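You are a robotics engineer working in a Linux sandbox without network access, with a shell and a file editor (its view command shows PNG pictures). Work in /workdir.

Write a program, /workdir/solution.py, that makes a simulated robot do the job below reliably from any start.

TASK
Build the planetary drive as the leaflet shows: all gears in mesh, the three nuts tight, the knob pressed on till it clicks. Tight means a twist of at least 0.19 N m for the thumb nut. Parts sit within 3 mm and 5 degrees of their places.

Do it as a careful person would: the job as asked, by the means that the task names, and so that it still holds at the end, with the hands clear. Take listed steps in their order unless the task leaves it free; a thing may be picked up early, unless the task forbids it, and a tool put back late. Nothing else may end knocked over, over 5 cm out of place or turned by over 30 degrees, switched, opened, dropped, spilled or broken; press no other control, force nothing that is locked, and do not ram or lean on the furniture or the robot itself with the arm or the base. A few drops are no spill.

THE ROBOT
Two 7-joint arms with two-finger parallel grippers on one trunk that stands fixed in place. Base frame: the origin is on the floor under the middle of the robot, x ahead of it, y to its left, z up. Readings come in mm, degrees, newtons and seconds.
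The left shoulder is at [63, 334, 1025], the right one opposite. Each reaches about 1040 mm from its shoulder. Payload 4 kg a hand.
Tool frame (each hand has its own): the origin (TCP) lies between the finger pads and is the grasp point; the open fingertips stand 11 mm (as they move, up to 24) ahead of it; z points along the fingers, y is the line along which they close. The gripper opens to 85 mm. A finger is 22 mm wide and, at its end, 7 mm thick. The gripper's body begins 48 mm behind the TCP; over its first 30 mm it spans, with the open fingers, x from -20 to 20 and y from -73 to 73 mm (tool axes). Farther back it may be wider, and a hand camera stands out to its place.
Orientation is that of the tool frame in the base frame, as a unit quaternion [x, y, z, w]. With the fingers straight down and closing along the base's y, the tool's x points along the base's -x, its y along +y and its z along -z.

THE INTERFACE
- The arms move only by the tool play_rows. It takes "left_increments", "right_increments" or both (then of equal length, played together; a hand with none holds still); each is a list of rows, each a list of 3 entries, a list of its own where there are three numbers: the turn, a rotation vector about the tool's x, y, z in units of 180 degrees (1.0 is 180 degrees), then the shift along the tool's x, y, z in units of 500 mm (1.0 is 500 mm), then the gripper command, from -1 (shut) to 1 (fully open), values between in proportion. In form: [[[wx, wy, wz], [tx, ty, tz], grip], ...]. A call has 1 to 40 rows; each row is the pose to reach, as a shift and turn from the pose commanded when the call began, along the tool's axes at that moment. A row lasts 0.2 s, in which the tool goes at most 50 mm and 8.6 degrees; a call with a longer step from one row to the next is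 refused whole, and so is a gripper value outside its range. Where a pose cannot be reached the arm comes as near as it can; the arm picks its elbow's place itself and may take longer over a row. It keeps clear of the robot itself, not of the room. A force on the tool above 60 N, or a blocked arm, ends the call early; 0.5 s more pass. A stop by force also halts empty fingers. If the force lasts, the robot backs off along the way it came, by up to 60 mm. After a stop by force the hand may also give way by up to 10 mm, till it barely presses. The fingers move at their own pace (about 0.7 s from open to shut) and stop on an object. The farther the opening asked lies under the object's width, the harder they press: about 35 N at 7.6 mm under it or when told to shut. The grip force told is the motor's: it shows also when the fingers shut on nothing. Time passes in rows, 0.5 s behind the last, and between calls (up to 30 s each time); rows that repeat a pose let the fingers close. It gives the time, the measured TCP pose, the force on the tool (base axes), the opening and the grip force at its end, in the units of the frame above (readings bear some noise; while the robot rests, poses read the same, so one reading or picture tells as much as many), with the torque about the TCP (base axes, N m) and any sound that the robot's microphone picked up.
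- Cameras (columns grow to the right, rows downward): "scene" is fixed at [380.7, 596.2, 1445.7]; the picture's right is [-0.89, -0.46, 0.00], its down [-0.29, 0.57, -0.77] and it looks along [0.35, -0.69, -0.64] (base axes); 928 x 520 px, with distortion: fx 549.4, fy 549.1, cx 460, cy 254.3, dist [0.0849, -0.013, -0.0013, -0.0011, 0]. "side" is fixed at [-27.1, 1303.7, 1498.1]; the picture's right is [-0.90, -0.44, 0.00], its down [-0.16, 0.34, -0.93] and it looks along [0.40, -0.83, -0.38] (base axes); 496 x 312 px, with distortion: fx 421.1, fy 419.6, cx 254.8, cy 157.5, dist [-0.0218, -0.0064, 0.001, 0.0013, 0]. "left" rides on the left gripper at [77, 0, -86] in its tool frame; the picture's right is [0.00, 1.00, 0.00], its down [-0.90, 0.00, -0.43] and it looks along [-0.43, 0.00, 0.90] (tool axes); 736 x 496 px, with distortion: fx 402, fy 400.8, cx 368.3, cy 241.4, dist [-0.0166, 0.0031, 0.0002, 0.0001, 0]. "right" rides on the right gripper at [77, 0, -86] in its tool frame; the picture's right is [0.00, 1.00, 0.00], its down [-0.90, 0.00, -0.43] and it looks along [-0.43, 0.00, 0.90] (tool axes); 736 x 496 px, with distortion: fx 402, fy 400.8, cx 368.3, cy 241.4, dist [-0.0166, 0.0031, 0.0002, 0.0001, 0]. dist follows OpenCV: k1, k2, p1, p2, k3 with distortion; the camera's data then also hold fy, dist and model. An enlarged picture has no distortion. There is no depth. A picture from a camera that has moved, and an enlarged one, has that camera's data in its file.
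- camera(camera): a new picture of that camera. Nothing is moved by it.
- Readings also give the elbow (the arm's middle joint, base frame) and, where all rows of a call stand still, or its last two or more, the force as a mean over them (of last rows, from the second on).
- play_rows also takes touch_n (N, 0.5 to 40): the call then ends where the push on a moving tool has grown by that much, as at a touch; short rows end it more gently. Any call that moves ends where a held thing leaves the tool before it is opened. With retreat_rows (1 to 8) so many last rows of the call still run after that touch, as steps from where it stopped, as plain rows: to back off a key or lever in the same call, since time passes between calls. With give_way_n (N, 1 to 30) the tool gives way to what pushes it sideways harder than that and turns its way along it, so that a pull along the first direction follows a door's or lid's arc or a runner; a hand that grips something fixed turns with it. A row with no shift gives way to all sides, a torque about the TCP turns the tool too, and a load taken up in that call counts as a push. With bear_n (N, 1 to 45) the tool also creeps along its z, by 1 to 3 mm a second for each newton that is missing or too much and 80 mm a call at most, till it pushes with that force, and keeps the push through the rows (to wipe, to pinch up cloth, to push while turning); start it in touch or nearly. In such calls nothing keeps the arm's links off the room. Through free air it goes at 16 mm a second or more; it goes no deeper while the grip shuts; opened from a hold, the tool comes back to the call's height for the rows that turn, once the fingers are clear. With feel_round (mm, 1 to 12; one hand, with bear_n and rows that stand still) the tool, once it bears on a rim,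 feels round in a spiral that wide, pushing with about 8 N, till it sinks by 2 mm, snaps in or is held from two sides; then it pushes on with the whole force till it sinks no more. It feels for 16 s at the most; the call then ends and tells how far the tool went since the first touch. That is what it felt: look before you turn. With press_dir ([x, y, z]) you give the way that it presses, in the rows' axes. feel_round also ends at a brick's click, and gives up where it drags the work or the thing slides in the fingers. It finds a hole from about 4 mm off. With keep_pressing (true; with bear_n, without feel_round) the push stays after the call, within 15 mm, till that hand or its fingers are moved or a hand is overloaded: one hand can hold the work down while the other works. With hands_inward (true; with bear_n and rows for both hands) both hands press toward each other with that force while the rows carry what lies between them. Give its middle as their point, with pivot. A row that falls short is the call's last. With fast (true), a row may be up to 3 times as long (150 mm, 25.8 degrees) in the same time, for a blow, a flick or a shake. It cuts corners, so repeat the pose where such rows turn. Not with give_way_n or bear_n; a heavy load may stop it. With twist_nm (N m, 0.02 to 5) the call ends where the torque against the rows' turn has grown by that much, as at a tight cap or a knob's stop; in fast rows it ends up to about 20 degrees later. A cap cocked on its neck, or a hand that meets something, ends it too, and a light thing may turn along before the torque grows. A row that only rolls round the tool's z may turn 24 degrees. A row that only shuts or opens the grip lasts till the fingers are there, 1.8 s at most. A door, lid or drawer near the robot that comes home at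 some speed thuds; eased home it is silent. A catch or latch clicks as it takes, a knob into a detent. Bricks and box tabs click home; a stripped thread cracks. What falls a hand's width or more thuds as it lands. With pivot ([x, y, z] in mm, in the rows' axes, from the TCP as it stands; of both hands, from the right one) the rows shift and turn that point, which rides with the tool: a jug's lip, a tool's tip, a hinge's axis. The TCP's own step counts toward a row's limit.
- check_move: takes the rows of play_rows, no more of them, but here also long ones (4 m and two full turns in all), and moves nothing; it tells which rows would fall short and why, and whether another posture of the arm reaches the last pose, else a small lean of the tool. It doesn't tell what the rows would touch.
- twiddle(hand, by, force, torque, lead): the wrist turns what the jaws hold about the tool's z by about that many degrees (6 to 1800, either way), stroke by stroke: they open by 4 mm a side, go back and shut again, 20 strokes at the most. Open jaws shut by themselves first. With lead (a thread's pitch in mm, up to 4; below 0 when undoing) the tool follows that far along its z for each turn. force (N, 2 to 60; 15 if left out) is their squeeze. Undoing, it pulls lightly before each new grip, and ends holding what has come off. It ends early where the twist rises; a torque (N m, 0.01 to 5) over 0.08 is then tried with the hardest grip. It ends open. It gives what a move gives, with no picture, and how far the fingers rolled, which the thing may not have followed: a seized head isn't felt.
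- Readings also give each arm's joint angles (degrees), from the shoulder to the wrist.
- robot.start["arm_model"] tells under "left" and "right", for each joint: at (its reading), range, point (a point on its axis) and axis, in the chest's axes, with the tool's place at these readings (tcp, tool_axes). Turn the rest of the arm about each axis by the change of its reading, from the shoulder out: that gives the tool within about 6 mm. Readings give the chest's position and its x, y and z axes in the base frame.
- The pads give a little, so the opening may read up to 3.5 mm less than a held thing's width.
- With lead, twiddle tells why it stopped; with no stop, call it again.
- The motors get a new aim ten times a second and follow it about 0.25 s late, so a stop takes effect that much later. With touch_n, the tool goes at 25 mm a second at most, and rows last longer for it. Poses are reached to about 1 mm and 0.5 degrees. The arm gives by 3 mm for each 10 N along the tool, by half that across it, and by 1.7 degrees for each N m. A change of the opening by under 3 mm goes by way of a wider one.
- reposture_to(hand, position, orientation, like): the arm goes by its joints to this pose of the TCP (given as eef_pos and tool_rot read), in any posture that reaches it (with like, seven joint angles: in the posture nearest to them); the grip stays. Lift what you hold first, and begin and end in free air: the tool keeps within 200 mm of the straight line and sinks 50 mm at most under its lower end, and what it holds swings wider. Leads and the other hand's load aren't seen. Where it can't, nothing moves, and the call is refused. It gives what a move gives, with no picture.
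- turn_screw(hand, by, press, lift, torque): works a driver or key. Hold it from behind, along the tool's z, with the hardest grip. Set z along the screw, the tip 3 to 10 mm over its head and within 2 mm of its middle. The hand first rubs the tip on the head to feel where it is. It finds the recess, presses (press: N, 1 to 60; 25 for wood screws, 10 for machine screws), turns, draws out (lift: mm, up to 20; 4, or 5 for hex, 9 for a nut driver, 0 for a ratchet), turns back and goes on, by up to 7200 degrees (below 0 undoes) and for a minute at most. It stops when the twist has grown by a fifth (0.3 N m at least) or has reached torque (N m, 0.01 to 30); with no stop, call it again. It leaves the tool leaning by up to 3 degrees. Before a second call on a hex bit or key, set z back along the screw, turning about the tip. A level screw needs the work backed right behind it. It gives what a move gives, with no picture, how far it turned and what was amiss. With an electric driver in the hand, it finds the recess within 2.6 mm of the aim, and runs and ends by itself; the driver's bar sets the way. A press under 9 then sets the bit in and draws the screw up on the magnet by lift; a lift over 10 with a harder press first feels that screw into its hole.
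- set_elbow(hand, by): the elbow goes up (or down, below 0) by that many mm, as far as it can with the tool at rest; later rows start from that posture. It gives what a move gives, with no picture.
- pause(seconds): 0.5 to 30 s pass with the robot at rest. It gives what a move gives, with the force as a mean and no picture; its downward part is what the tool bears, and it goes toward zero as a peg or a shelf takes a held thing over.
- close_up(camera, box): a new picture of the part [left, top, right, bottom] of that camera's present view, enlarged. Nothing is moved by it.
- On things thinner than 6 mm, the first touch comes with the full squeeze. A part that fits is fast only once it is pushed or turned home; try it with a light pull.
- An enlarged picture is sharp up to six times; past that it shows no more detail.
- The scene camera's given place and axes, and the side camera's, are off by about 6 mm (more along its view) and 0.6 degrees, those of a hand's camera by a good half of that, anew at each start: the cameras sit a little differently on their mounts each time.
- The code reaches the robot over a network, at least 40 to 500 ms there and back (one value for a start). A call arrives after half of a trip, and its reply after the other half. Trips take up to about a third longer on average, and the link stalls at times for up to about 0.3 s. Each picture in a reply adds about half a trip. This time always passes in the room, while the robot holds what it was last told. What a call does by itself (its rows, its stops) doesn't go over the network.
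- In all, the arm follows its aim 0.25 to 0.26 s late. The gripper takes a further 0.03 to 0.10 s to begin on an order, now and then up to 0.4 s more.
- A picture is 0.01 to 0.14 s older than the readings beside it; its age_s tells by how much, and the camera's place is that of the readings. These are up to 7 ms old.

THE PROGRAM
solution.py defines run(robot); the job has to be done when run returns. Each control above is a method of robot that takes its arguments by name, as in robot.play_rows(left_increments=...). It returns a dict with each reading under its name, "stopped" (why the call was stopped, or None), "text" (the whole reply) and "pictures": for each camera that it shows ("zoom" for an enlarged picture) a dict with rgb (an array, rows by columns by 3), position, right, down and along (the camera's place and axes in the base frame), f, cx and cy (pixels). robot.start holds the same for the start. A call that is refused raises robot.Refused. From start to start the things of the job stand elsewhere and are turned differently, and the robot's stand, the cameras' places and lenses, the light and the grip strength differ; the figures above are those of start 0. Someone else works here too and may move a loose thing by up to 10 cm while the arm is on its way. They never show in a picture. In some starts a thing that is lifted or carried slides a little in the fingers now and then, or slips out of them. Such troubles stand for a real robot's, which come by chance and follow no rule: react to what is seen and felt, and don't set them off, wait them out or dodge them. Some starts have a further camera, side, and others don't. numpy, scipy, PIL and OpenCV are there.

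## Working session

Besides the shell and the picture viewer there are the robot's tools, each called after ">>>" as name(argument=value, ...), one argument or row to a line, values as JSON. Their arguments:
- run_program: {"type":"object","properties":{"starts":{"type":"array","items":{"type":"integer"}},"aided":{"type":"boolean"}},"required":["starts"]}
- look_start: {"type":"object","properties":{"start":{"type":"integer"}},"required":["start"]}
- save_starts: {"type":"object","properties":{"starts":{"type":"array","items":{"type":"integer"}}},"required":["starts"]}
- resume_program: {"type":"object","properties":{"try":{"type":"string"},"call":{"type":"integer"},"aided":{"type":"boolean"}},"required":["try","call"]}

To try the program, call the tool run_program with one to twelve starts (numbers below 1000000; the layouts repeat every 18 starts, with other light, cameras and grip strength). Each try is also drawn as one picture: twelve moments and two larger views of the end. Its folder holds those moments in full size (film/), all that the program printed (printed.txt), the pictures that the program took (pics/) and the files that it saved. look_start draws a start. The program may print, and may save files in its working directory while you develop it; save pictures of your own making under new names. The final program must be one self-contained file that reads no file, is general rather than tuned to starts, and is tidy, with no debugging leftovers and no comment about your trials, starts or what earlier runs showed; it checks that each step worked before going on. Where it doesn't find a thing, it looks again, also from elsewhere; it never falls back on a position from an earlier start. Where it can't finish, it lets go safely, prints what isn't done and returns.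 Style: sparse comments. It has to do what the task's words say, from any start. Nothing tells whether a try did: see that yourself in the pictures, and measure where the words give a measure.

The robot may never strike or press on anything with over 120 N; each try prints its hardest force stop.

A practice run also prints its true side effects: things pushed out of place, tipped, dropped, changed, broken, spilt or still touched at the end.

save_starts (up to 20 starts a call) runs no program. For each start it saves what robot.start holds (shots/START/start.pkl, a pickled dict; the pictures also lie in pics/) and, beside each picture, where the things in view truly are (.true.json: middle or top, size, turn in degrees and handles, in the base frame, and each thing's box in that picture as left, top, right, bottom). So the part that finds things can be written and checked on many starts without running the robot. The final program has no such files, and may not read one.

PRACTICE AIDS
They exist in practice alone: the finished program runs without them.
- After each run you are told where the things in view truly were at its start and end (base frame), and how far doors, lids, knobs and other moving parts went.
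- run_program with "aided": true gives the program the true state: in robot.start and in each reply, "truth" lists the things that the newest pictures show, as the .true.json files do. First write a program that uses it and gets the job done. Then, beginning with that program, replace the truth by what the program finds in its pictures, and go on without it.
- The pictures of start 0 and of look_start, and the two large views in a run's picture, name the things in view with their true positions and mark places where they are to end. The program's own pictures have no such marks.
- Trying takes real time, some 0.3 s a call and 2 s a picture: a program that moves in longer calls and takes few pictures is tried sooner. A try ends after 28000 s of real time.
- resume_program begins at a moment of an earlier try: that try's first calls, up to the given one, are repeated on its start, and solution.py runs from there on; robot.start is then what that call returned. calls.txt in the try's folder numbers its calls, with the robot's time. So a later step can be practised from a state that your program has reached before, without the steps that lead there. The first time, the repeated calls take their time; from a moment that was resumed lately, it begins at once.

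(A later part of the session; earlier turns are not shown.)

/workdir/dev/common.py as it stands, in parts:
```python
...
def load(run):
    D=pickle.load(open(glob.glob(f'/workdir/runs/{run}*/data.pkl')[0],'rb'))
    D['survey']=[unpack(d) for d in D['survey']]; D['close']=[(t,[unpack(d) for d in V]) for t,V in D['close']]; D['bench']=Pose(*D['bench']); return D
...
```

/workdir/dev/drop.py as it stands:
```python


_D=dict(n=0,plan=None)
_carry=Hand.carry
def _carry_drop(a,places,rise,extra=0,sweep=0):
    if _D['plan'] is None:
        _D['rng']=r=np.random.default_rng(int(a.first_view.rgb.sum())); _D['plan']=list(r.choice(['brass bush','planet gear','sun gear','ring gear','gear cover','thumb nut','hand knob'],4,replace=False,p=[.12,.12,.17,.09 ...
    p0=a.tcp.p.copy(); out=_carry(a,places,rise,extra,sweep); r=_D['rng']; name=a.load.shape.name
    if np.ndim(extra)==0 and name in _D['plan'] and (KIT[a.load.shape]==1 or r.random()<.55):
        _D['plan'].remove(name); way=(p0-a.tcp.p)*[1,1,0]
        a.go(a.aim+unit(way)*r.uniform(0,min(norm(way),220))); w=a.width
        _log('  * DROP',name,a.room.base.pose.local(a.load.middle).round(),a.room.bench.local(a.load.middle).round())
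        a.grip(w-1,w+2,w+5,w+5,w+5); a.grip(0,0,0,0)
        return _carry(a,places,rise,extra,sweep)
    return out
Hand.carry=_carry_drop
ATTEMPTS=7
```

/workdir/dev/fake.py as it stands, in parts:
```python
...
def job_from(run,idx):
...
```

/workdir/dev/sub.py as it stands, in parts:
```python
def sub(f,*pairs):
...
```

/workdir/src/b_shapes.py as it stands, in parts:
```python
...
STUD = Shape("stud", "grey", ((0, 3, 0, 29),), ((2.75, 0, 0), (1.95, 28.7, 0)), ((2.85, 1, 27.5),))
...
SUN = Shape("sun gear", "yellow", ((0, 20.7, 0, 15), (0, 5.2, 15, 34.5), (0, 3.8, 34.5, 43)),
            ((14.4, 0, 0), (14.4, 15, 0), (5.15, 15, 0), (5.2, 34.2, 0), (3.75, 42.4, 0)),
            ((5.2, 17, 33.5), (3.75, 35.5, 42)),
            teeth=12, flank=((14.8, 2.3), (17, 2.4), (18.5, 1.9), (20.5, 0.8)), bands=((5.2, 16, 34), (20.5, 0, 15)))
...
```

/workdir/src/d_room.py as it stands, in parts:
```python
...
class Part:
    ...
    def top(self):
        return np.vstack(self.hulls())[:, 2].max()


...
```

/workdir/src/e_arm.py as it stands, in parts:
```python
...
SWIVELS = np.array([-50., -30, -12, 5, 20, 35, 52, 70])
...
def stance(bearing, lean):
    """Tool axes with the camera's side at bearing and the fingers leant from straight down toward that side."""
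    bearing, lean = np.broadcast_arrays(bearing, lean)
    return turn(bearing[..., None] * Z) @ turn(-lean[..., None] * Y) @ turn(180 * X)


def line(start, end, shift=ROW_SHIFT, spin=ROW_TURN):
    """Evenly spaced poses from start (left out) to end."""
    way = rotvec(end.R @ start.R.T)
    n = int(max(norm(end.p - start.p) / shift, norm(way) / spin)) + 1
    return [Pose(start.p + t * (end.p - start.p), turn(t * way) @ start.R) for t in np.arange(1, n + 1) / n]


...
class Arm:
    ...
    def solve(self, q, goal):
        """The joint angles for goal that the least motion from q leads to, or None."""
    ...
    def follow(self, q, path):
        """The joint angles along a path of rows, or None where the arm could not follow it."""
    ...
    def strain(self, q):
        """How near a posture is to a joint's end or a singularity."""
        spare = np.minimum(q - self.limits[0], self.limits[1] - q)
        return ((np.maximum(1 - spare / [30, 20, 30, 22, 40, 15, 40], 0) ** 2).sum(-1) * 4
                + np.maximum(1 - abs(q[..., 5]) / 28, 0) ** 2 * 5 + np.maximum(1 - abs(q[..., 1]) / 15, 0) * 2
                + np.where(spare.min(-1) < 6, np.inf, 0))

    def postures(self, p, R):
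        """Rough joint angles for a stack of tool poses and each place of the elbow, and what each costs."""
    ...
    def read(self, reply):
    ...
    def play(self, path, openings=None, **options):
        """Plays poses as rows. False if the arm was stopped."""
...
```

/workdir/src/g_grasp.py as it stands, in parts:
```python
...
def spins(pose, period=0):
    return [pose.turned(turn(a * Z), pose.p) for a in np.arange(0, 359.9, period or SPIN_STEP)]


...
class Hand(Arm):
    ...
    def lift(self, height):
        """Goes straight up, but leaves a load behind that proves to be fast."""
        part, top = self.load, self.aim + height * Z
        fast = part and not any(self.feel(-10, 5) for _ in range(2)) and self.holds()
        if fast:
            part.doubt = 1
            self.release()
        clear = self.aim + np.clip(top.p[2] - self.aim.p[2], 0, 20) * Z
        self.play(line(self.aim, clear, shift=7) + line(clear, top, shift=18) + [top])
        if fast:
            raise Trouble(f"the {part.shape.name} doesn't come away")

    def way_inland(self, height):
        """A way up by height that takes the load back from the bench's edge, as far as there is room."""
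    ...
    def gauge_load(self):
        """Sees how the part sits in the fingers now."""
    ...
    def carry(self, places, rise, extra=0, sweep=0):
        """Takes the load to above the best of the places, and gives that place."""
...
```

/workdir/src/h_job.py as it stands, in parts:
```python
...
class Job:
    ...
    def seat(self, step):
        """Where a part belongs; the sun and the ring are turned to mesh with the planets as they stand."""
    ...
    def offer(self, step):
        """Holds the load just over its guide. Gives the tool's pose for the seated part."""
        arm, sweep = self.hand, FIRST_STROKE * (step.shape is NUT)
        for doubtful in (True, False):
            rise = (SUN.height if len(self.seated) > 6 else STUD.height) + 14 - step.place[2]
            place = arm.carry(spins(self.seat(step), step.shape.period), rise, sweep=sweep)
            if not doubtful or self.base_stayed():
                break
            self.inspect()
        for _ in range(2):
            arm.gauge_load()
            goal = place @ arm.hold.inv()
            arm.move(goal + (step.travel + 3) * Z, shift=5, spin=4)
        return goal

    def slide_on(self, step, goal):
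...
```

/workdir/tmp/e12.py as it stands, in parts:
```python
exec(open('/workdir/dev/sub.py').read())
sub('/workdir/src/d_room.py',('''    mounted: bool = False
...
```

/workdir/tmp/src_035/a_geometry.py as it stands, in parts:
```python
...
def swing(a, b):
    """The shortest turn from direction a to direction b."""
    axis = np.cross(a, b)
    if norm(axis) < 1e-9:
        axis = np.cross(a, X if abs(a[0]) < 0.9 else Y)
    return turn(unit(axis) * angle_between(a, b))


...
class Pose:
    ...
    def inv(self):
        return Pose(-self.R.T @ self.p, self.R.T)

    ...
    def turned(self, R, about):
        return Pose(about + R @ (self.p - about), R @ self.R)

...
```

```bash
cd /workdir && cat dev/common.py; cat dev/fake.py | head -80; cat dev/mkstate.py; cat build.sh
```

```text
import glob,json,pickle,os,sys,time
exec(''.join(open(f).read() for f in sorted(glob.glob('/workdir/src/*.py'))))
np.set_printoptions(precision=2,suppress=True,linewidth=190)
def loadpic(f):
    c=json.load(open(f[:-3]+'json')); c['rgb']=cv2.imread(f)[...,::-1]; return c
def mnt(x): return Pose(np.array(x[:3],float),turn(x[3:]))
def draw(view,items,w=600,gamma=.6):
    im=(255*(view.rgb[...,::-1]/255)**gamma).astype('u1').copy()
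    for shape,pose in items:
        P=pose.world(outline(shape,pose.local(view.pose.p))[0]); P=P[view.sees(P)]
        for u in view.project(P): cv2.circle(im,tuple(int(x*16) for x in u),20,(0,255,0),-1,cv2.LINE_AA,4)
    return cv2.resize(im,(w,int(w*im.shape[0]/im.shape[1])),interpolation=cv2.INTER_AREA)
def sheet(ims,cols,out='/workdir/tmp/a.png'):
    rows=[];w=max(i.shape[1] for i in ims)
    for k in range(0,len(ims),cols):
        r=ims[k:k+cols]; h=max(i.shape[0] for i in r)
        rows.append(np.hstack([cv2.copyMakeBorder(i,0,h-i.shape[0],0,w-i.shape[1],0) for i in r]+[np.zeros((h,w,3),'u1')]*(cols-len(r))))
    cv2.imwrite(out,np.vstack(rows))
def dims(shape,pose,views,reach=.4):
    f=[match_edges(shape,pose,v,reach) for v in views]
    P,N,W,S,L=(np.concatenate(c) for c in zip(*f)); P=pose.local(P); N=N@pose.R; out=[]
    for l in np.unique(L):
        k=L==l; p=P[k].copy()
        if l>=100: p-=STUDS[norm(p[:,None,:2]-STUDS[:,:2]).argmin(1)]
        J=np.c_[np.sum(unit(p*[1,1,0])*N[k],1),N[k][:,2]]; x=np.zeros(2)
        if shape.teeth and len(shape.rims)+2*len(shape.walls)<=l:
            J[:,0]=np.sum(np.cross(Z,unit(p*[1,1,0]))*N[k],1)*np.sign(wrap(heading(p),shape.period))
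        for s in (.5,.3,.15,.1,.1):
            w=S[k]/(1+((W[k]-J@x)/s)**2); x=np.linalg.solve(J.T*w@J+.05*np.eye(2),J.T*w@W[k])
        out.append(f'[{l}: r{norm(p[:,:2]).mean():.1f}{x[0]:+.2f} z{p[:,2].mean():.1f}{x[1]:+.2f} q{w.mean():.1f}]')
    return ' '.join(out)
def unpack(d):
    g=Pose(*d['given']); pic=dict(rgb=cv2.imdecode(d['rgb'],1),position=g.p,right=g.R[:,0],down=g.R[:,1],along=g.R[:,2],f=d['focal'][0],fy=d['focal'][1],cx=d['centre'][0]+.5,cy=d['centre'][1]+.5,dist=d['dist'])
    v=View(pic,g.inv()@Pose(*d['pose'])); v.foreground=[Fingers(g@LENS.inv(),d['width'])]; v.side=d['side']; return v
def load(run):
    D=pickle.load(open(glob.glob(f'/workdir/runs/{run}*/data.pkl')[0],'rb'))
    D['survey']=[unpack(d) for d in D['survey']]; D['close']=[(t,[unpack(d) for d in V]) for t,V in D['close']]; D['bench']=Pose(*D['bench']); return D
SHAPES={s.name:s for s in(BASE,BUSH,PLANET,SUN,RING,COVER,NUT,KNOB)}
RUNS=['005']+[f'012_start{s}' for s in (0,2,4,5,8,9,10,11)]
def toned(D):
    B=Pose(np.r_[D['bench'].p[:2],745],D['bench'].R); cells=grid(B,(0,0),(520,900),8)
    for side in ('left','right'):
        V=[v for v in D['survey'] if v.side==side]
        if V:
            b=bench_colour(np.vstack([sample(v.chroma(),v.project(cells))[v.sees(cells)] for v in V[:6]]))
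            for v in V+[v for t,W in D['close'] for v in W if v.side==side]: v.tone=b
    return D
def run_pics(run):
    d=glob.glob(f'/workdir/runs/{run}')[0]; calls=[int(l.split()[0]) for l in open(d+'/calls.txt') if 'close_up' in l]
    return dict(zip(calls,sorted(glob.glob(d+'/pics/*zoom*.png'),key=lambda f:int(os.path.basename(f).split('_')[0]))))
def view_of(f,mount=Pose(np.zeros(3)),tone=None,w=85):
    v=View(loadpic(f),mount,tone); v.foreground=[Fingers(v.given@LENS.inv(),w)]; return v
def states(run): return [eval(l) for l in open(f'/workdir/runs/{run}/states.txt')]
PP=lambda a:Pose(np.array(a[0]),turn(a[1]))
def room_of(S):
    m=Room(); box=lambda B:[Box(PP(a),np.array(l),np.array(h),s) for a,l,h,s in B]
    m.bench,m.depth,m.furniture,m.boards=PP(S['bench']),S['depth'],box(S['furn']),box(S['boards']); m.parts=[Part(SHAPES[n],PP(a),d,k) for n,a,d,k in S['parts']]; m.base=m.parts[0]; return m
def full_pics(run,side):
    return sorted(glob.glob(f'/workdir/runs/{run}/pics/*_{side}.png'),key=lambda f:int(os.path.basename(f).split('_')[0]))[1:]
exec(open('/workdir/dev/common.py').read())
class Fake:
    class Refused(Exception): pass
    def __init__(s,n): s.start=pickle.load(open(f'/workdir/shots/{n%18}/start.pkl','rb'))
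def job_from(run,idx):
    d=glob.glob(f'/workdir/runs/{run}')[0]; S=[eval(l) for l in open(d+'/states.txt')]; S=S[idx] if idx<0 else [s for s in S if s['call']==idx][0]
    r=Fake(int(d.split('start')[1])); r.start['arm_model']=S['model']; j=Job(r)
    g=lambda a:Pose(np.array(a[0]),turn(a[1])); m=j.room
    box=lambda B:[Box(g(a),np.array(l),np.array(h),s) for a,l,h,s in B]
    m.bench,m.depth,m.furniture,m.boards=g(S['bench']),S['depth'],box(S['furn']),box(S['boards']); m.parts=[Part(SHAPES[n],g(a),d,k) for n,a,d,k in S['parts']]; m.base=m.parts[0]
    j.hands=[j.arms[i] for i in S['hands']]; j.hand=None if S['hand'] is None else j.arms[S['hand']]
    j.seated={STEPS[s]:m.parts[p] for s,p in S['seated']}; j.done=STEPS[:S['done']]
    for a in j.arms: a.park()
    return j
def _play(s,path,openings=None,**k):
    tr=s.follow(s.q,through([s.tcp]+list(path),shift=15,spin=5))
    if tr is None: s.reply=dict(stopped='fake unreachable'); return False
    s.q=tr[-1]; s.aim=s.tcp=path[-1]
    if openings: s.opening=s.width=openings[-1]
    return True
def _rep(s,q): s.q=q; s.aim=s.tcp=s.chain(q)[0]
Arm.play=_play; Arm.reposture=_rep
import sys,glob
run,call=sys.argv[1],int(sys.argv[2])
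S=[eval(l) for l in open(glob.glob(f'/workdir/runs/{run}*/states.txt')[0])]
S=[s for s in S if s['call']==call][0]
if len(sys.argv)>3: S['last']=int(sys.argv[3])
open('/workdir/dev/state.py','w').write('STATE='+repr(S)+'\n')
cd /workdir; cat src/*.py "$@" > solution.py; python3 -m pyflakes solution.py 2>/dev/null; python3 -c "import solution" && wc -l solution.py
```

```bash
cd /workdir && cat src/a_geometry.py; cat dev/sub.py
```

```text
"""Builds the planetary drive: bushes, planets, sun, ring, cover, thumb nuts, knob."""
from copy import copy
from dataclasses import dataclass, field, replace
from functools import cached_property
from itertools import combinations, product
from operator import itemgetter

import cv2
import numpy as np
from scipy.ndimage import binary_fill_holes
from scipy.optimize import least_squares
from scipy.spatial.transform import Rotation

# Lengths are in mm, angles in degrees, forces in N.
X, Y, Z = np.eye(3)
second = itemgetter(1)


class Trouble(Exception):
    """A step did not go as planned."""


def norm(v):
    return np.linalg.norm(v, axis=-1)


def unit(v):
    v = np.asarray(v, float)
    return v / np.maximum(norm(v), 1e-9)[..., None]


def turn(rotvec):
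    return Rotation.from_rotvec(np.asarray(rotvec, float), degrees=True).as_matrix()


def rotvec(R):
    return Rotation.from_matrix(R).as_rotvec(degrees=True)


def wrap(angle, period=360):
    return (angle + period / 2) % period - period / 2


def heading(v):
    return np.degrees(np.arctan2(v[..., 1], v[..., 0]))


def toward(angle):
    a = np.radians(angle)
    return np.stack([np.cos(a), np.sin(a), np.zeros_like(a)], -1)


def angle_between(a, b):
    return np.degrees(np.arctan2(norm(np.cross(a, b)), np.sum(a * b, -1)))


def swing(a, b):
    """The shortest turn from direction a to direction b."""
    axis = np.cross(a, b)
    if norm(axis) < 1e-9:
        axis = np.cross(a, X if abs(a[0]) < 0.9 else Y)
    return turn(unit(axis) * angle_between(a, b))


@dataclass(frozen=True, eq=False)
class Pose:
    p: np.ndarray
    R: np.ndarray = field(default_factory=lambda: np.eye(3))

    def __matmul__(self, other):
        return Pose(self.p + self.R @ other.p, self.R @ other.R)

    def __add__(self, shift):
        return Pose(self.p + shift, self.R)

    def inv(self):
        return Pose(-self.R.T @ self.p, self.R.T)

    def world(self, points):
        return np.asarray(points) @ self.R.T + self.p

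    def local(self, points):
        return (np.asarray(points) - self.p) @ self.R

    def turned(self, R, about):
        return Pose(about + R @ (self.p - about), R @ self.R)

    def spun(self, angle):
        return Pose(self.p, self.R @ turn(angle * Z))

    def levelled(self, height=0):
        return self.turned(swing(self.axis, Z), self.at(height))

    def at(self, height):
        return self.p + height * self.axis

    @property
    def axis(self):
        return self.R[:, 2]

    @property
    def tilt(self):
        return angle_between(self.axis, Z)

    @property
    def yaw(self):
        return heading(self.levelled().R[:, 0])


def sub(f,*pairs):
    import glob
    f=glob.glob('/workdir/src/*'+f+'.py')[0] if '/' not in f else f
    s=open(f).read()
    for a,b in pairs:
        assert s.count(a)==1,(f,a,s.count(a))
        s=s.replace(a,b)
    open(f,'w').write(s)
```

```bash
cd /workdir && cat src/f_survey.py src/d_zlocate.py
```

```text
# ---------------------------------------------------------------- the bench and what lies on it

CELL, WORK_WIDTH = 2, 1020
LEAFLET_SLOPE, LEAFLET_HEIGHT = 60.5, 270


def bench_colour(colours):
    """The bench's colour among samples of chroma: the bluest that is common."""
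    counts, *edges = np.histogram2d(colours[:, 0], colours[:, 1], 60, [[-0.6, 0.6]] * 2)
    counts = cv2.GaussianBlur(counts, (0, 0), 1)
    peaks = np.argwhere((counts == cv2.dilate(counts, np.ones((5, 5)))) & (counts >= 0.08 * counts.max()))
    peak = peaks[(peaks[:, 1] - peaks[:, 0]).argmax()]
    return np.median(colours[norm(colours[:, :2] - edges[0][peak] - 0.01) < 0.07], 0)


def disc(radius):
    return cv2.getStructuringElement(cv2.MORPH_ELLIPSE, (2 * int(radius) + 1,) * 2)


def opened(mask, radius):
    return cv2.morphologyEx(mask.astype(np.uint8), cv2.MORPH_OPEN, disc(radius)) > 0


def grown(mask, radius):
    return cv2.dilate(mask.astype(np.uint8), disc(radius)) > 0


def blobs(mask, least=1):
    """The connected patches of a mask, the largest first."""
    _, labels, stats, _ = cv2.connectedComponentsWithStats(mask.astype(np.uint8))
    return [labels == i + 1 for i in np.argsort(-stats[1:, 4]) if stats[i + 1, 4] >= least]


def grid(frame, low, high, cell):
    u, v = np.meshgrid(*(np.arange(a, b, cell) for a, b in zip(low, high)), indexing="ij")
    return frame.world(np.dstack([u, v, np.zeros_like(u)]))


def ring_in(view):
    """Where the ring gear lies, judged by its size in one view; None if it isn't in plain sight."""
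    red = view.chroma(1.5)[..., 0]
    for patch in blobs(opened(red - np.median(red) > 0.58, 1), 100):
        rim = view.on_level(np.argwhere(patch)[:, ::-1], 0)
        middle, radius = cv2.minEnclosingCircle(rim[:, :2].astype(np.float32))
        sight, spokes = np.r_[middle, 0] - view.pose.p, rim[:, :2] - middle
        size = max(np.ptp(rim @ unit(np.cross(Z, sight))) / 2 / RING.radius,
                   radius / (RING.radius - RING.height / 2 * norm(sight[:2]) / sight[2]))
        ring = view.pose.p + sight / size
        if np.mean(norm(spokes) < radius / 2) < 0.1 and len(set(heading(spokes) // 20)) > 12 and 550 < ring[2] < 1000:
            return ring
    return None


class Plan:
    """A level seen from above: for each cell and tint, the share of the views that show that tint there."""

    def __init__(self, cells, views, screens=()):
        self.cells, votes = cells, {}
        hulls = [hull for screen in screens for hull in screen.hulls()]
        for view in views:
            pixels = view.project(cells).astype(np.float32)
            free = np.pad(1 - view.silhouette(hulls)[2:-2, 2:-2], 2)
            weight = sample(cv2.erode(free, disc(2)), pixels) * np.maximum(unit(view.pose.p - cells)[..., 2] - 0.6, 0)
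            for name in view.tints:
                votes[name] = votes.get(name, 0) + weight * sample(view.tint(name), pixels)
        self.share = {name: vote / np.maximum(votes["any"], 1e-3) for name, vote in votes.items()}

    def around(self, share, inner, outer):
        """The mean of share over a ring round each cell."""
        ticks = np.arange(-(outer // CELL), outer // CELL + 1) * CELL
        r = np.hypot(*np.meshgrid(ticks, ticks))
        kernel = (r >= inner) & (r <= outer)
        return cv2.filter2D(share.astype(float), -1, kernel / kernel.sum())

    def peaks(self, response, least, apart, most):
        found = []
        while response.max() > least and len(found) < most:
            spot = self.cells.reshape(-1, 3)[response.argmax()]
            found.append((spot, response.max()))
            response = np.where(norm(self.cells - spot) < apart, 0, response)
        return found

    def candidates(self, shape, free, most):
        """The spots that look most like the shape, and how much."""
        inner, outer = {RING: (64, 75), COVER: (0, 10), SUN: (0, 18), PLANET: (0, 22)}.get(shape, (0, shape.radius))
        return self.peaks(self.around(self.share[shape.tint] * free, inner, outer), 0.5 if shape is SUN else 0.35,
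                          1.9 * outer, most)


class Room:
    """The bench's frame has its origin at the front right corner, x toward the back wall and y to the left."""

    def __init__(self):
        self.parts, self.furniture, self.boards = [], [], []
        self.bench = self.depth = self.base = None

    @property
    def level(self):
        return self.bench.p[2]

    @property
    def open_air(self):
        return self.bench.world([0, 450, 250])

    @property
    def fixtures(self):
        far = 3000
        top, back_wall = Box(self.bench, (-3, -far, -far), (far, far, 0)), Box(self.bench, (self.depth, -far, -far), (far,) * 3)
        side_wall, doorway = Box(self.bench, (-far,) * 3, (far, -2, far)), Box(self.bench, (-far,) * 3, (-45, 35, far))
        trunk = Box(Pose(np.zeros(3)), (-100, -420, 0), (130, 420, 900))
        return [top, back_wall, side_wall, doorway, trunk] + self.furniture + self.boards

    def floor(self, points):
        points = points * [1, 1, 0] + (self.level + 4) * Z
        return self.level + BOARD_HEIGHT * (clearance(self.boards, points[..., None, :]) < 0)

    def screened(self, views, part):
        """The views without the places where other parts hide this one."""
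        others = [other for other in self.parts if other is not part and not other.doubt
                  and (other is not self.base or part.middle[2] < other.pose.p[2])]
        return [view.behind([other for other in others if other.distance(
            np.linspace(part.middle, view.pose.p, 30)).min() < part.shape.radius + 8]) for view in views]

    def has_room(self, shape, pose):
        """False if a part at pose would reach into a mounted one."""
        core = pose.world([(r + max(r - 5, bore)) / 2 * toward(a) + (bottom + top) / 2 * Z
                           for (bore, r, bottom, top), a in product(shape.solids, range(0, 360, 20))])
        gaps = clearance([part for part in self.parts if part.mounted], core[:, None])
        return np.mean(gaps < -0.5) < 0.3 and core[:, 2].min() > self.level - 4

    def drop_doubles(self, part):
        """Forgets the other guesses at the place where the part has been measured."""
        for other in list(self.parts):
            least = other.shape.radius if other.shape is part.shape else min(other.shape.radius / 2, 6)
            if other is not part and not other.mounted and part.distance(other.middle) < min(least, 9):
                self.parts.remove(other)

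    def measure_base(self, views):
        """Measures the base where it was; False if it isn't there. Cover and nuts tell what they hide: height and turn."""
        guess, free, nuts = self.base.pose, UPRIGHT, {}
        for part in self.parts:
            if part.mounted and part.shape in (COVER, NUT):
                pose, score = fit(part.shape, part.pose, self.screened(views, part), free=UPRIGHT)
                if part.shape is COVER:
                    guess, free = guess + (score > 0.55) * (pose.p - guess.at(COVER_SEAT)) * Z, FLAT
                elif score > 0.45 and norm((guess.world(STUDS) - pose.p)[:, :2]).min() < 5:
                    nuts[part] = pose
        screened = self.screened(views, self.base)
        pose, score = fit(BASE, guess, screened, (3, 2, 1.2, 0.7, 0.4, 0.25), free)
        if nuts:
            studs = (pose if score > FAIR else guess).world(STUDS)
            for nut in nuts.values():
                studs[norm(studs - nut.p).argmin(), :2] = nut.p[:2]
            middle = studs.mean(0)
            pose = Pose(middle, guess.R).spun(wrap(heading(studs - middle) - guess.yaw, BASE.period).mean())
        else:
            pose, score = max((pose, score + 0.08), best_turn(BASE, pose, screened, free), key=second)
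            if score < FAIR + 0.05:
                return False
        self.move_base(pose)
        for part, pose in nuts.items():
            part.pose, part.doubt = pose, 0
        for part in self.parts:
            if part.mounted and part.shape is PLANET and free is UPRIGHT:
                pose, score = best_turn(PLANET, part.pose, self.screened(views, part), FLAT)
                part.pose = pose if score > 0.55 else part.pose
        return True

    def move_base(self, pose):
        """Notes a new pose of the base and of all that is mounted on it, and the bench's height under it."""
        old, rise = self.base.pose, (pose.p[2] - PLATE_HEIGHT - self.level) * Z
        self.bench += rise
        for box in self.furniture + self.boards:
            box.pose += rise
        for part in self.parts:
            if part.mounted:
                part.pose = part.pose.turned(turn(wrap(pose.yaw - old.yaw, 120) * Z), old.p) + (pose.p - old.p)

    def cells(self, height, border=50):
        return grid(self.bench + height * Z, (-border, -border), (self.depth + border, WORK_WIDTH), CELL)

    def within(self, points, border):
        x, y, _ = np.moveaxis(self.bench.local(points), -1, 0)
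        return (x > border) & (x < self.depth - border) & (y > border)

    def fence(self, y):
        """Counts the bench from y on as crowded."""
        self.furniture = [Box(self.bench, (0, y, 0), (self.depth, 3000, 130 if y else 110)),
                          Box(self.bench, (0.57 * self.depth, y, 0), (self.depth, 3000, 500), LEAFLET_SLOPE)]

    def sketch(self, view):
        """A first idea of the bench, from one view. False if that lacks the ring gear, whose size gives the height."""
        ring = ring_in(view)
        if ring is None:
            return False
        cells = grid(Pose(ring - 22 * Z), (-900, -900), (900, 900), 4)
        seen, plan = view.sees(cells), sample(view.chroma(1.5), view.project(cells))
        close = seen & (norm(cells - ring) < 300)
        plan -= bench_colour(plan[close])
        blue = opened(seen & (norm(plan[..., :2]) < 0.09) & (plan[..., 2] > -0.7), 1)
        joined = blobs(grown(blue | (seen & (plan[..., 1] < -0.4) & (plan[..., 2] > -0.7)), 1))
        top = max(joined, key=lambda patch: np.sum(patch & close)) & blue
        soft = cv2.GaussianBlur(top.astype(np.float32), (0, 0), 3)
        slope = (np.gradient(soft, axis=0) + 1j * np.gradient(soft, axis=1))[~grown(~seen, 8)]
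        votes = [np.sum(abs(slope) * np.exp(-(wrap(np.angle(slope, True) - a, 90) / 3) ** 2)) for a in range(90)]
        R = turn((heading(ring) + wrap(np.argmax(votes) - heading(ring), 90)) * Z)
        spots = cells[top] @ R
        _, row, counts = np.unique(spots[:, 0] // 16, return_inverse=True, return_counts=True)
        low, high = np.percentile(spots[counts[row] > 0.08 * counts.max()], [0.4, 99.6], axis=0)
        self.bench, self.depth = Pose(R @ low, R), high[0] - low[0]
        self.fence(0)
        return True

    def find_edges(self, views):
        """Measures the bench's edges. Gives how far its corner lies from where it seemed to."""
        plan = Plan(self.cells(2, 250), views)
        top = opened(plan.share["bench"] > 0.4, 2)
        spots = plan.cells[top & blobs(grown(top | (plan.share["wood"] > 0.4), 5))[0]]

        def profiles(yaw):
            return [np.histogram(v, np.arange(v.min() - 4, v.max() + 6, CELL)) for v in (spots @ turn(yaw * Z)).T[:2]]

        yaw = max(self.bench.yaw + np.arange(-3.9, 4, 0.2),
                  key=lambda yaw: sum(np.sum(np.diff(counts) ** 2.) for counts, _ in profiles(yaw)))
        xs, ys = (edges[:-1][counts > 0.22 * counts.max()] for counts, edges in profiles(yaw))
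        R, corner = turn(yaw * Z), self.bench.p
        self.bench, self.depth = Pose(R @ [xs[0], ys[0], self.level], R), np.ptp(xs)
        self.fence(0)
        return norm(self.bench.p - corner)

    def find_base(self, views):
        """Finds the drive base; the first time, that also tells the bench's height."""
        plan = Plan(self.cells(PLATE_HEIGHT), views)
        body = plan.share["any"] - plan.share["bench"] - plan.share["wood"] - plan.share["green"]
        response = (plan.around(body, 0, 70) - 0.7 * plan.around(body, 88, 110)) * self.within(plan.cells, 60)
        if self.base:
            response *= norm(plan.cells - self.base.pose.p) < 150
        rises, free = ((0,), FLAT) if self.base else (range(-30, 31, 15), UPRIGHT)

        def nearest(spot):
            return sorted((view for view in views if view.sees(spot, 30)), key=lambda view: norm(view.pose.p - spot))[:8]

        fits = [fit(replace(BASE, trio=None), Pose(spot + rise * Z), nearest(spot), (14, 9, 6, 4, 2.5, 1.5), free)
                for (spot, _), rise in product(plan.peaks(response, 0.3, 80, 3), rises) if nearest(spot)]
        pose, score = max(fits, key=second, default=(None, 0))
        if score < 0.3:
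            raise Trouble("the drive base is not in sight")
        turns = [pose.spun(heading(pose.p) + yaw) for yaw in range(-60, 60, 6)]
        pose, _ = max((fit(BASE, guess, nearest(pose.p), (2.5, 1.5), free) for guess in turns), key=second)
        if self.base:
            self.move_base(pose)
        else:
            self.bench += (pose.p[2] - PLATE_HEIGHT - self.level) * Z
            self.base = Part(BASE, pose, mounted=True)
            self.parts.append(self.base)

    def footprint(self, spots, height, slope=90):
        (_, _), _, yaw = cv2.minAreaRect(spots[:, :2].astype(np.float32))
        frame = Pose(self.bench.p, turn((self.bench.yaw + wrap(yaw - self.bench.yaw, 90)) * Z))
        local = frame.local(spots)[:, :2]
        return Box(frame, np.r_[local.min(0) - 1, 0], np.r_[local.max(0) + 1, height], slope)

    def furnish(self, views):
        """Measures the boards, the leaflets and whatever else stands about."""
        plan = Plan(self.cells(BOARD_HEIGHT), views)
        share, cells = plan.share, plan.cells
        wood = opened((share["wood"] > 0.4) & self.within(cells, 0), 2)
        self.boards = [self.footprint(cells[patch & wood], BOARD_HEIGHT) for patch in blobs(grown(wood, 7), 3000)]
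        solid = (share["bench"] < 0.12) & (share["wood"] + share["blue"] + share["red"] < 0.7) & self.within(cells, 4)
        solid = binary_fill_holes(~opened(~solid, 1))
        self.fence(WORK_WIDTH)
        for patch in blobs(opened(solid & (self.base.distance(cells) > 4), 8)):
            x, y, _ = self.bench.local(cells[patch]).max(0)
            if share["green"][patch].mean() > 0.4:
                self.furniture.append(self.footprint(cells[patch], 30))
            elif x > self.depth - 70 and patch.sum() * CELL ** 2 > 8000:
                core = opened(patch, 24)
                self.furniture.append(self.footprint(cells[core if core.any() else patch], LEAFLET_HEIGHT, LEAFLET_SLOPE))
            elif y > WORK_WIDTH - 20:
                self.furniture.append(self.footprint(cells[patch], 130))

    def spot_parts(self, views, near=None):
        """Adds a rough guess for each thing on the bench that looks like a part and isn't known yet."""
        plan = Plan(self.cells(12), views, [part for part in self.parts if part.mounted] + self.furniture[2:])
        cells = plan.cells
        free = self.within(cells, 3) & (clearance(self.furniture, cells[..., None, :] - 11 * Z) > 2)
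        if near is not None:
            free &= norm((cells - near)[..., :2]) < 220

        def beside(part):
            gap = norm((cells - part.middle)[..., :2])
            return (gap > part.shape.radius + 3) | (gap < 58) & (part.shape is RING)

        for part in self.parts:
            free &= beside(part)
        for shape, count in KIT.items():
            doubts = [part.doubt for part in self.parts if part.shape is shape]
            if doubts.count(0) == count:
                continue
            missing = max(count - len(doubts), 0)
            spots = plan.candidates(shape, free, 6 if shape is COVER else missing + 1)
            found = [(Pose(np.r_[spot[:2], self.floor(spot)]), likeness) for spot, likeness in spots]
            if shape is COVER:
                fits = [fit(replace(COVER, trio=None), Pose(np.r_[pose.p[:2], self.level + rise]), views, (4, 2.5, 1.5),
                            UPRIGHT) for pose, _ in found for rise in (0, BOARD_HEIGHT)]
                found = [(pose, score) for pose, score in sorted(fits, key=second)[-1:] if score > 0.35]
            found = [Part(shape, pose, doubt=3.5 - likeness) for pose, likeness in found]
            self.parts += found
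            for part in found[:missing]:
                free &= beside(part)

    def spot_on_base(self, views, shape):
        """Adds rough guesses for a part that may have fallen onto the base."""
        mounted = [part for part in self.parts if part.mounted and part is not self.base]
        covered = any(part.shape is COVER for part in mounted)
        top = 21 if covered else 8 if len(mounted) > 3 else 0
        alike = [part for part in mounted if part.shape.tint == shape.tint and part.shape is not COVER]
        plan = Plan(self.cells(PLATE_HEIGHT + top + 8), views, alike)
        out = norm((plan.cells - self.base.pose.p)[..., :2])
        for spot, likeness in plan.candidates(shape, (out < 75 + shape.radius) & (out > 13 * covered), 2):
            self.parts.append(Part(shape, Pose(spot - 8 * Z), doubt=4.5 - likeness))


# ---------------------------------------------------------------- how a part lies

SHRINK = 4


def attitudes(shape):
    most = 60 if shape.radius > 30 else 90 if shape.reversible else 180
    return [turn(tilt * toward(bearing)) for tilt in range(0, most + 1, 15)
            for bearing in np.linspace(0, 360, 1 + int(23 * np.sin(np.radians(tilt))), endpoint=False)]


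def patch_map(view, shape):
    """For a shrunk picture: +1 where it has the shape's tint, -1 where it has another."""
    vote = 2 * view.tint(shape.tint).astype(np.float32) - view.tint("any")
    return cv2.resize(vote, tuple(view.size // SHRINK), interpolation=cv2.INTER_AREA)


def rough_poses(shape, guess, views, pace=1):
    """Poses within ten paces of guess that cover the patches of the shape's tint, the best first."""
    guess = Part(shape, guess)
    shifts = np.array(list(product(np.arange(-10, 11), np.arange(-10, 11), np.arange(-10, 11, 2))), float) * pace
    maps, found = [patch_map(view, shape) for view in views], []
    for R in attitudes(shape):
        part = Part(shape, Pose(guess.middle - R[:, 2] * shape.height / 2, R))
        part.pose += (guess.foot - part.foot) * Z
        total = 0
        for view, patches in zip(views, maps):
            mask = view.silhouette(part.hulls()[shape is COVER:], SHRINK)
            x, y, w, h = cv2.boundingRect(mask)
            if w:
                response = cv2.matchTemplate(np.pad(patches, 60), mask[y:y + h, x:x + w].astype(np.float32), cv2.TM_CCORR)
                moves = (view.project(part.middle + shifts) - view.project(part.middle)) / SHRINK
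                total += sample(response, moves[None] + [x + 60, y + 60])[0] / view.scale(guess.middle) ** 2
        found.append((part.pose + shifts[np.argmax(total)], np.max(total)))
    return [pose for pose, _ in sorted(found, key=second, reverse=True)]


def ring_poses(guess, views):
    """Poses of the ring gear that lie in the way of the rays to the red pixels, the best first."""
    eyes, rays = [], []
    for view in views:
        pixels = np.argwhere(view.tint(RING.tint))[:, ::-1]
        if len(pixels) < 1000:
            return []
        rays.append(view.rays(pixels[::len(pixels) // 200]))
        eyes.append(np.tile(view.pose.p, (len(rays[-1]), 1)))
    eyes, rays = (np.vstack(a)[:, None] for a in (eyes, rays))
    hoop = 69 * toward(np.arange(0, 360, 4)) + RING.height / 2 * Z

    def posed(x):
        return Pose(guess.p + x[:3], turn([*x[3:], 0]))

    results = [least_squares(lambda x: norm(np.cross(posed(x).world(hoop) - eyes, rays)).min(1),
                             np.r_[1, 1, 1, 35 * toward(bearing)[:2]], loss="cauchy", f_scale=10, max_nfev=30)
               for bearing in range(0, 360, 60)]
    return [posed(result.x) for result in sorted(results, key=lambda result: result.cost)]


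def likely_poses(shape, guess, views):
    """Yields the poses from which to fit a part. A large one may lie well off the guess, aslant on other things."""
    yield guess
    poses = rough_poses(shape, guess, views)
    yield min(poses, key=lambda pose: pose.tilt)
    if shape is RING:
        yield from ring_poses(guess, views)
    if shape is COVER:
        poses = rough_poses(shape, rough_poses(shape, guess, views, 3)[0], views)
    yield from poses[:20 if shape.teeth else 80]


def best_turn(shape, pose, views, free=FREE):
    """Fits a shape whose turn about its own axis is unknown."""
    if shape.period:
        turns = wrap(np.linspace(0, shape.period, 5 if shape.teeth else 30, endpoint=False), shape.period)
        pose, _ = max((fit(shape, pose.spun(yaw), views, (1.5, 1, 0.6), free) for yaw in turns), key=second)
    return fit(shape, pose, views, (0.8, 0.5, 0.3, 0.2), free)


def shaken(shape, pose, views):
    """The best fit from pose and from poses a little off it."""
    middle = pose.at(shape.height / 2)
    starts = [pose.turned(turn(pose.R @ toward(a) * 110 / shape.radius), middle) for a in range(0, 360, 60)]
    starts += [pose + way * pose.axis for way in (-1.5, 0, 1.5)]
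    return max((fit(shape, start, views, (1.2, 0.8, 0.5, 0.3, 0.2)) for start in starts), key=second)


def locate(shape, guess, views):
    """The pose of a part that lies near guess, any way up, and the share of its edges found there."""
    large, fits = shape.radius > 30, []
    for start in likely_poses(shape, guess, views):
        if large or not shape.teeth:
            start, _ = fit(replace(shape, teeth=0, trio=None), start, views, (5, 4, 3, 1.8, 1.2, 0.8)[0 if large else 3:])
        fits.append(best_turn(shape, start, views))
        if shape.period and fits[-1][1] > (0.65 if large else 0.5):
            break
    return max((shaken(shape, pose, views) for pose, _ in sorted(fits, key=second)[-4:]), key=second)
```

```bash
cd /workdir && cat > tmp/e50.py <<'EOF'
exec(open('/workdir/dev/sub.py').read())
sub('grasp',("""        self.play(line(self.aim, clear, shift=7) + line(clear, top, shift=18) + [top])
""","""        self.play(line(self.aim, clear, shift=7) + line(clear, top, shift=18) + [top])
        if "out of reach" in self.reply["text"]:   # leaning outward eases both the wrist and the elbow
            pitch = swing(self.aim.p - self.shoulder, top.p - self.shoulder)
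            self.play(line(self.aim, top.turned(pitch @ pitch, top.p), shift=7))
"""))
sub('job',("""            arm.gauge_load()
            goal = place @ arm.hold.inv()
""","""            arm.gauge_load()
            if arm.load.pose.tilt > 8:
                place = arm.carry(spins(self.seat(step), step.shape.period), rise, sweep=sweep)
            goal = place @ arm.hold.inv()
"""),("""        for doubtful in (True, False):
            rise = (SUN.height if len(self.seated) > 6 else STUD.height) + 14 - step.place[2]
""","""        rise = (SUN.height if len(self.seated) > 6 else STUD.height) + 14 - step.place[2]
        for doubtful in (True, False):
"""))
EOF
python3 tmp/e50.py && cat > tmp/t31.py <<'EOF'
exec(open('/workdir/dev/fake.py').read())
j=job_from('040_start10',-1); a=j.arms[0]
print(a.limits)
rng=np.random.default_rng(0); n=ok=0
for k in range(4000):
    p=np.array([rng.uniform(450,760),rng.uniform(200,500),rng.uniform(770,860)]); R=stance(rng.uniform(0,360),rng.uniform(0,50))
    q,c=(x[0] for x in a.postures(p[None],R[None])); c=a.strain(q)+np.r_[((SWIVELS-18)/55)**2,((SWIVELS-18)/55)**2+1]
    q=a.solve(q[np.nan_to_num(c,posinf=1e3).argmin()] if np.isfinite(c.min()) else q[4],Pose(p,R))
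    if q is None: continue
    s=Pose(p,R); top=s+70*Z; path=line(s,top,shift=7)
    if a.follow(q,path): continue
    m=0
    while a.follow(q,path[:m+1]): m+=1
    q1=a.follow(q,path[:m])[-1]; s1=([s]+path)[m]
    pitch=swing(s1.p-a.shoulder,top.p-a.shoulder); n+=1; ok+=bool(a.follow(q1,line(s1,top.turned(pitch@pitch,top.p),shift=7)))
print(n,ok)
EOF
python3 tmp/t31.py
```

```text
[[-175. -126. -175.    2. -175. -117. -175.]
 [ 175.  126.  175.  145.  175.  117.  175.]]
93 93
```

```bash
cd /workdir && sed -i 's/p=\[.12,.12,.17,.09,.1,.2,.2\]/p=[.12,.12,.14,.12,.18,.16,.16]/' dev/drop.py && sh build.sh dev/trace.py dev/drop.py
```

```text
2204 solution.py
```

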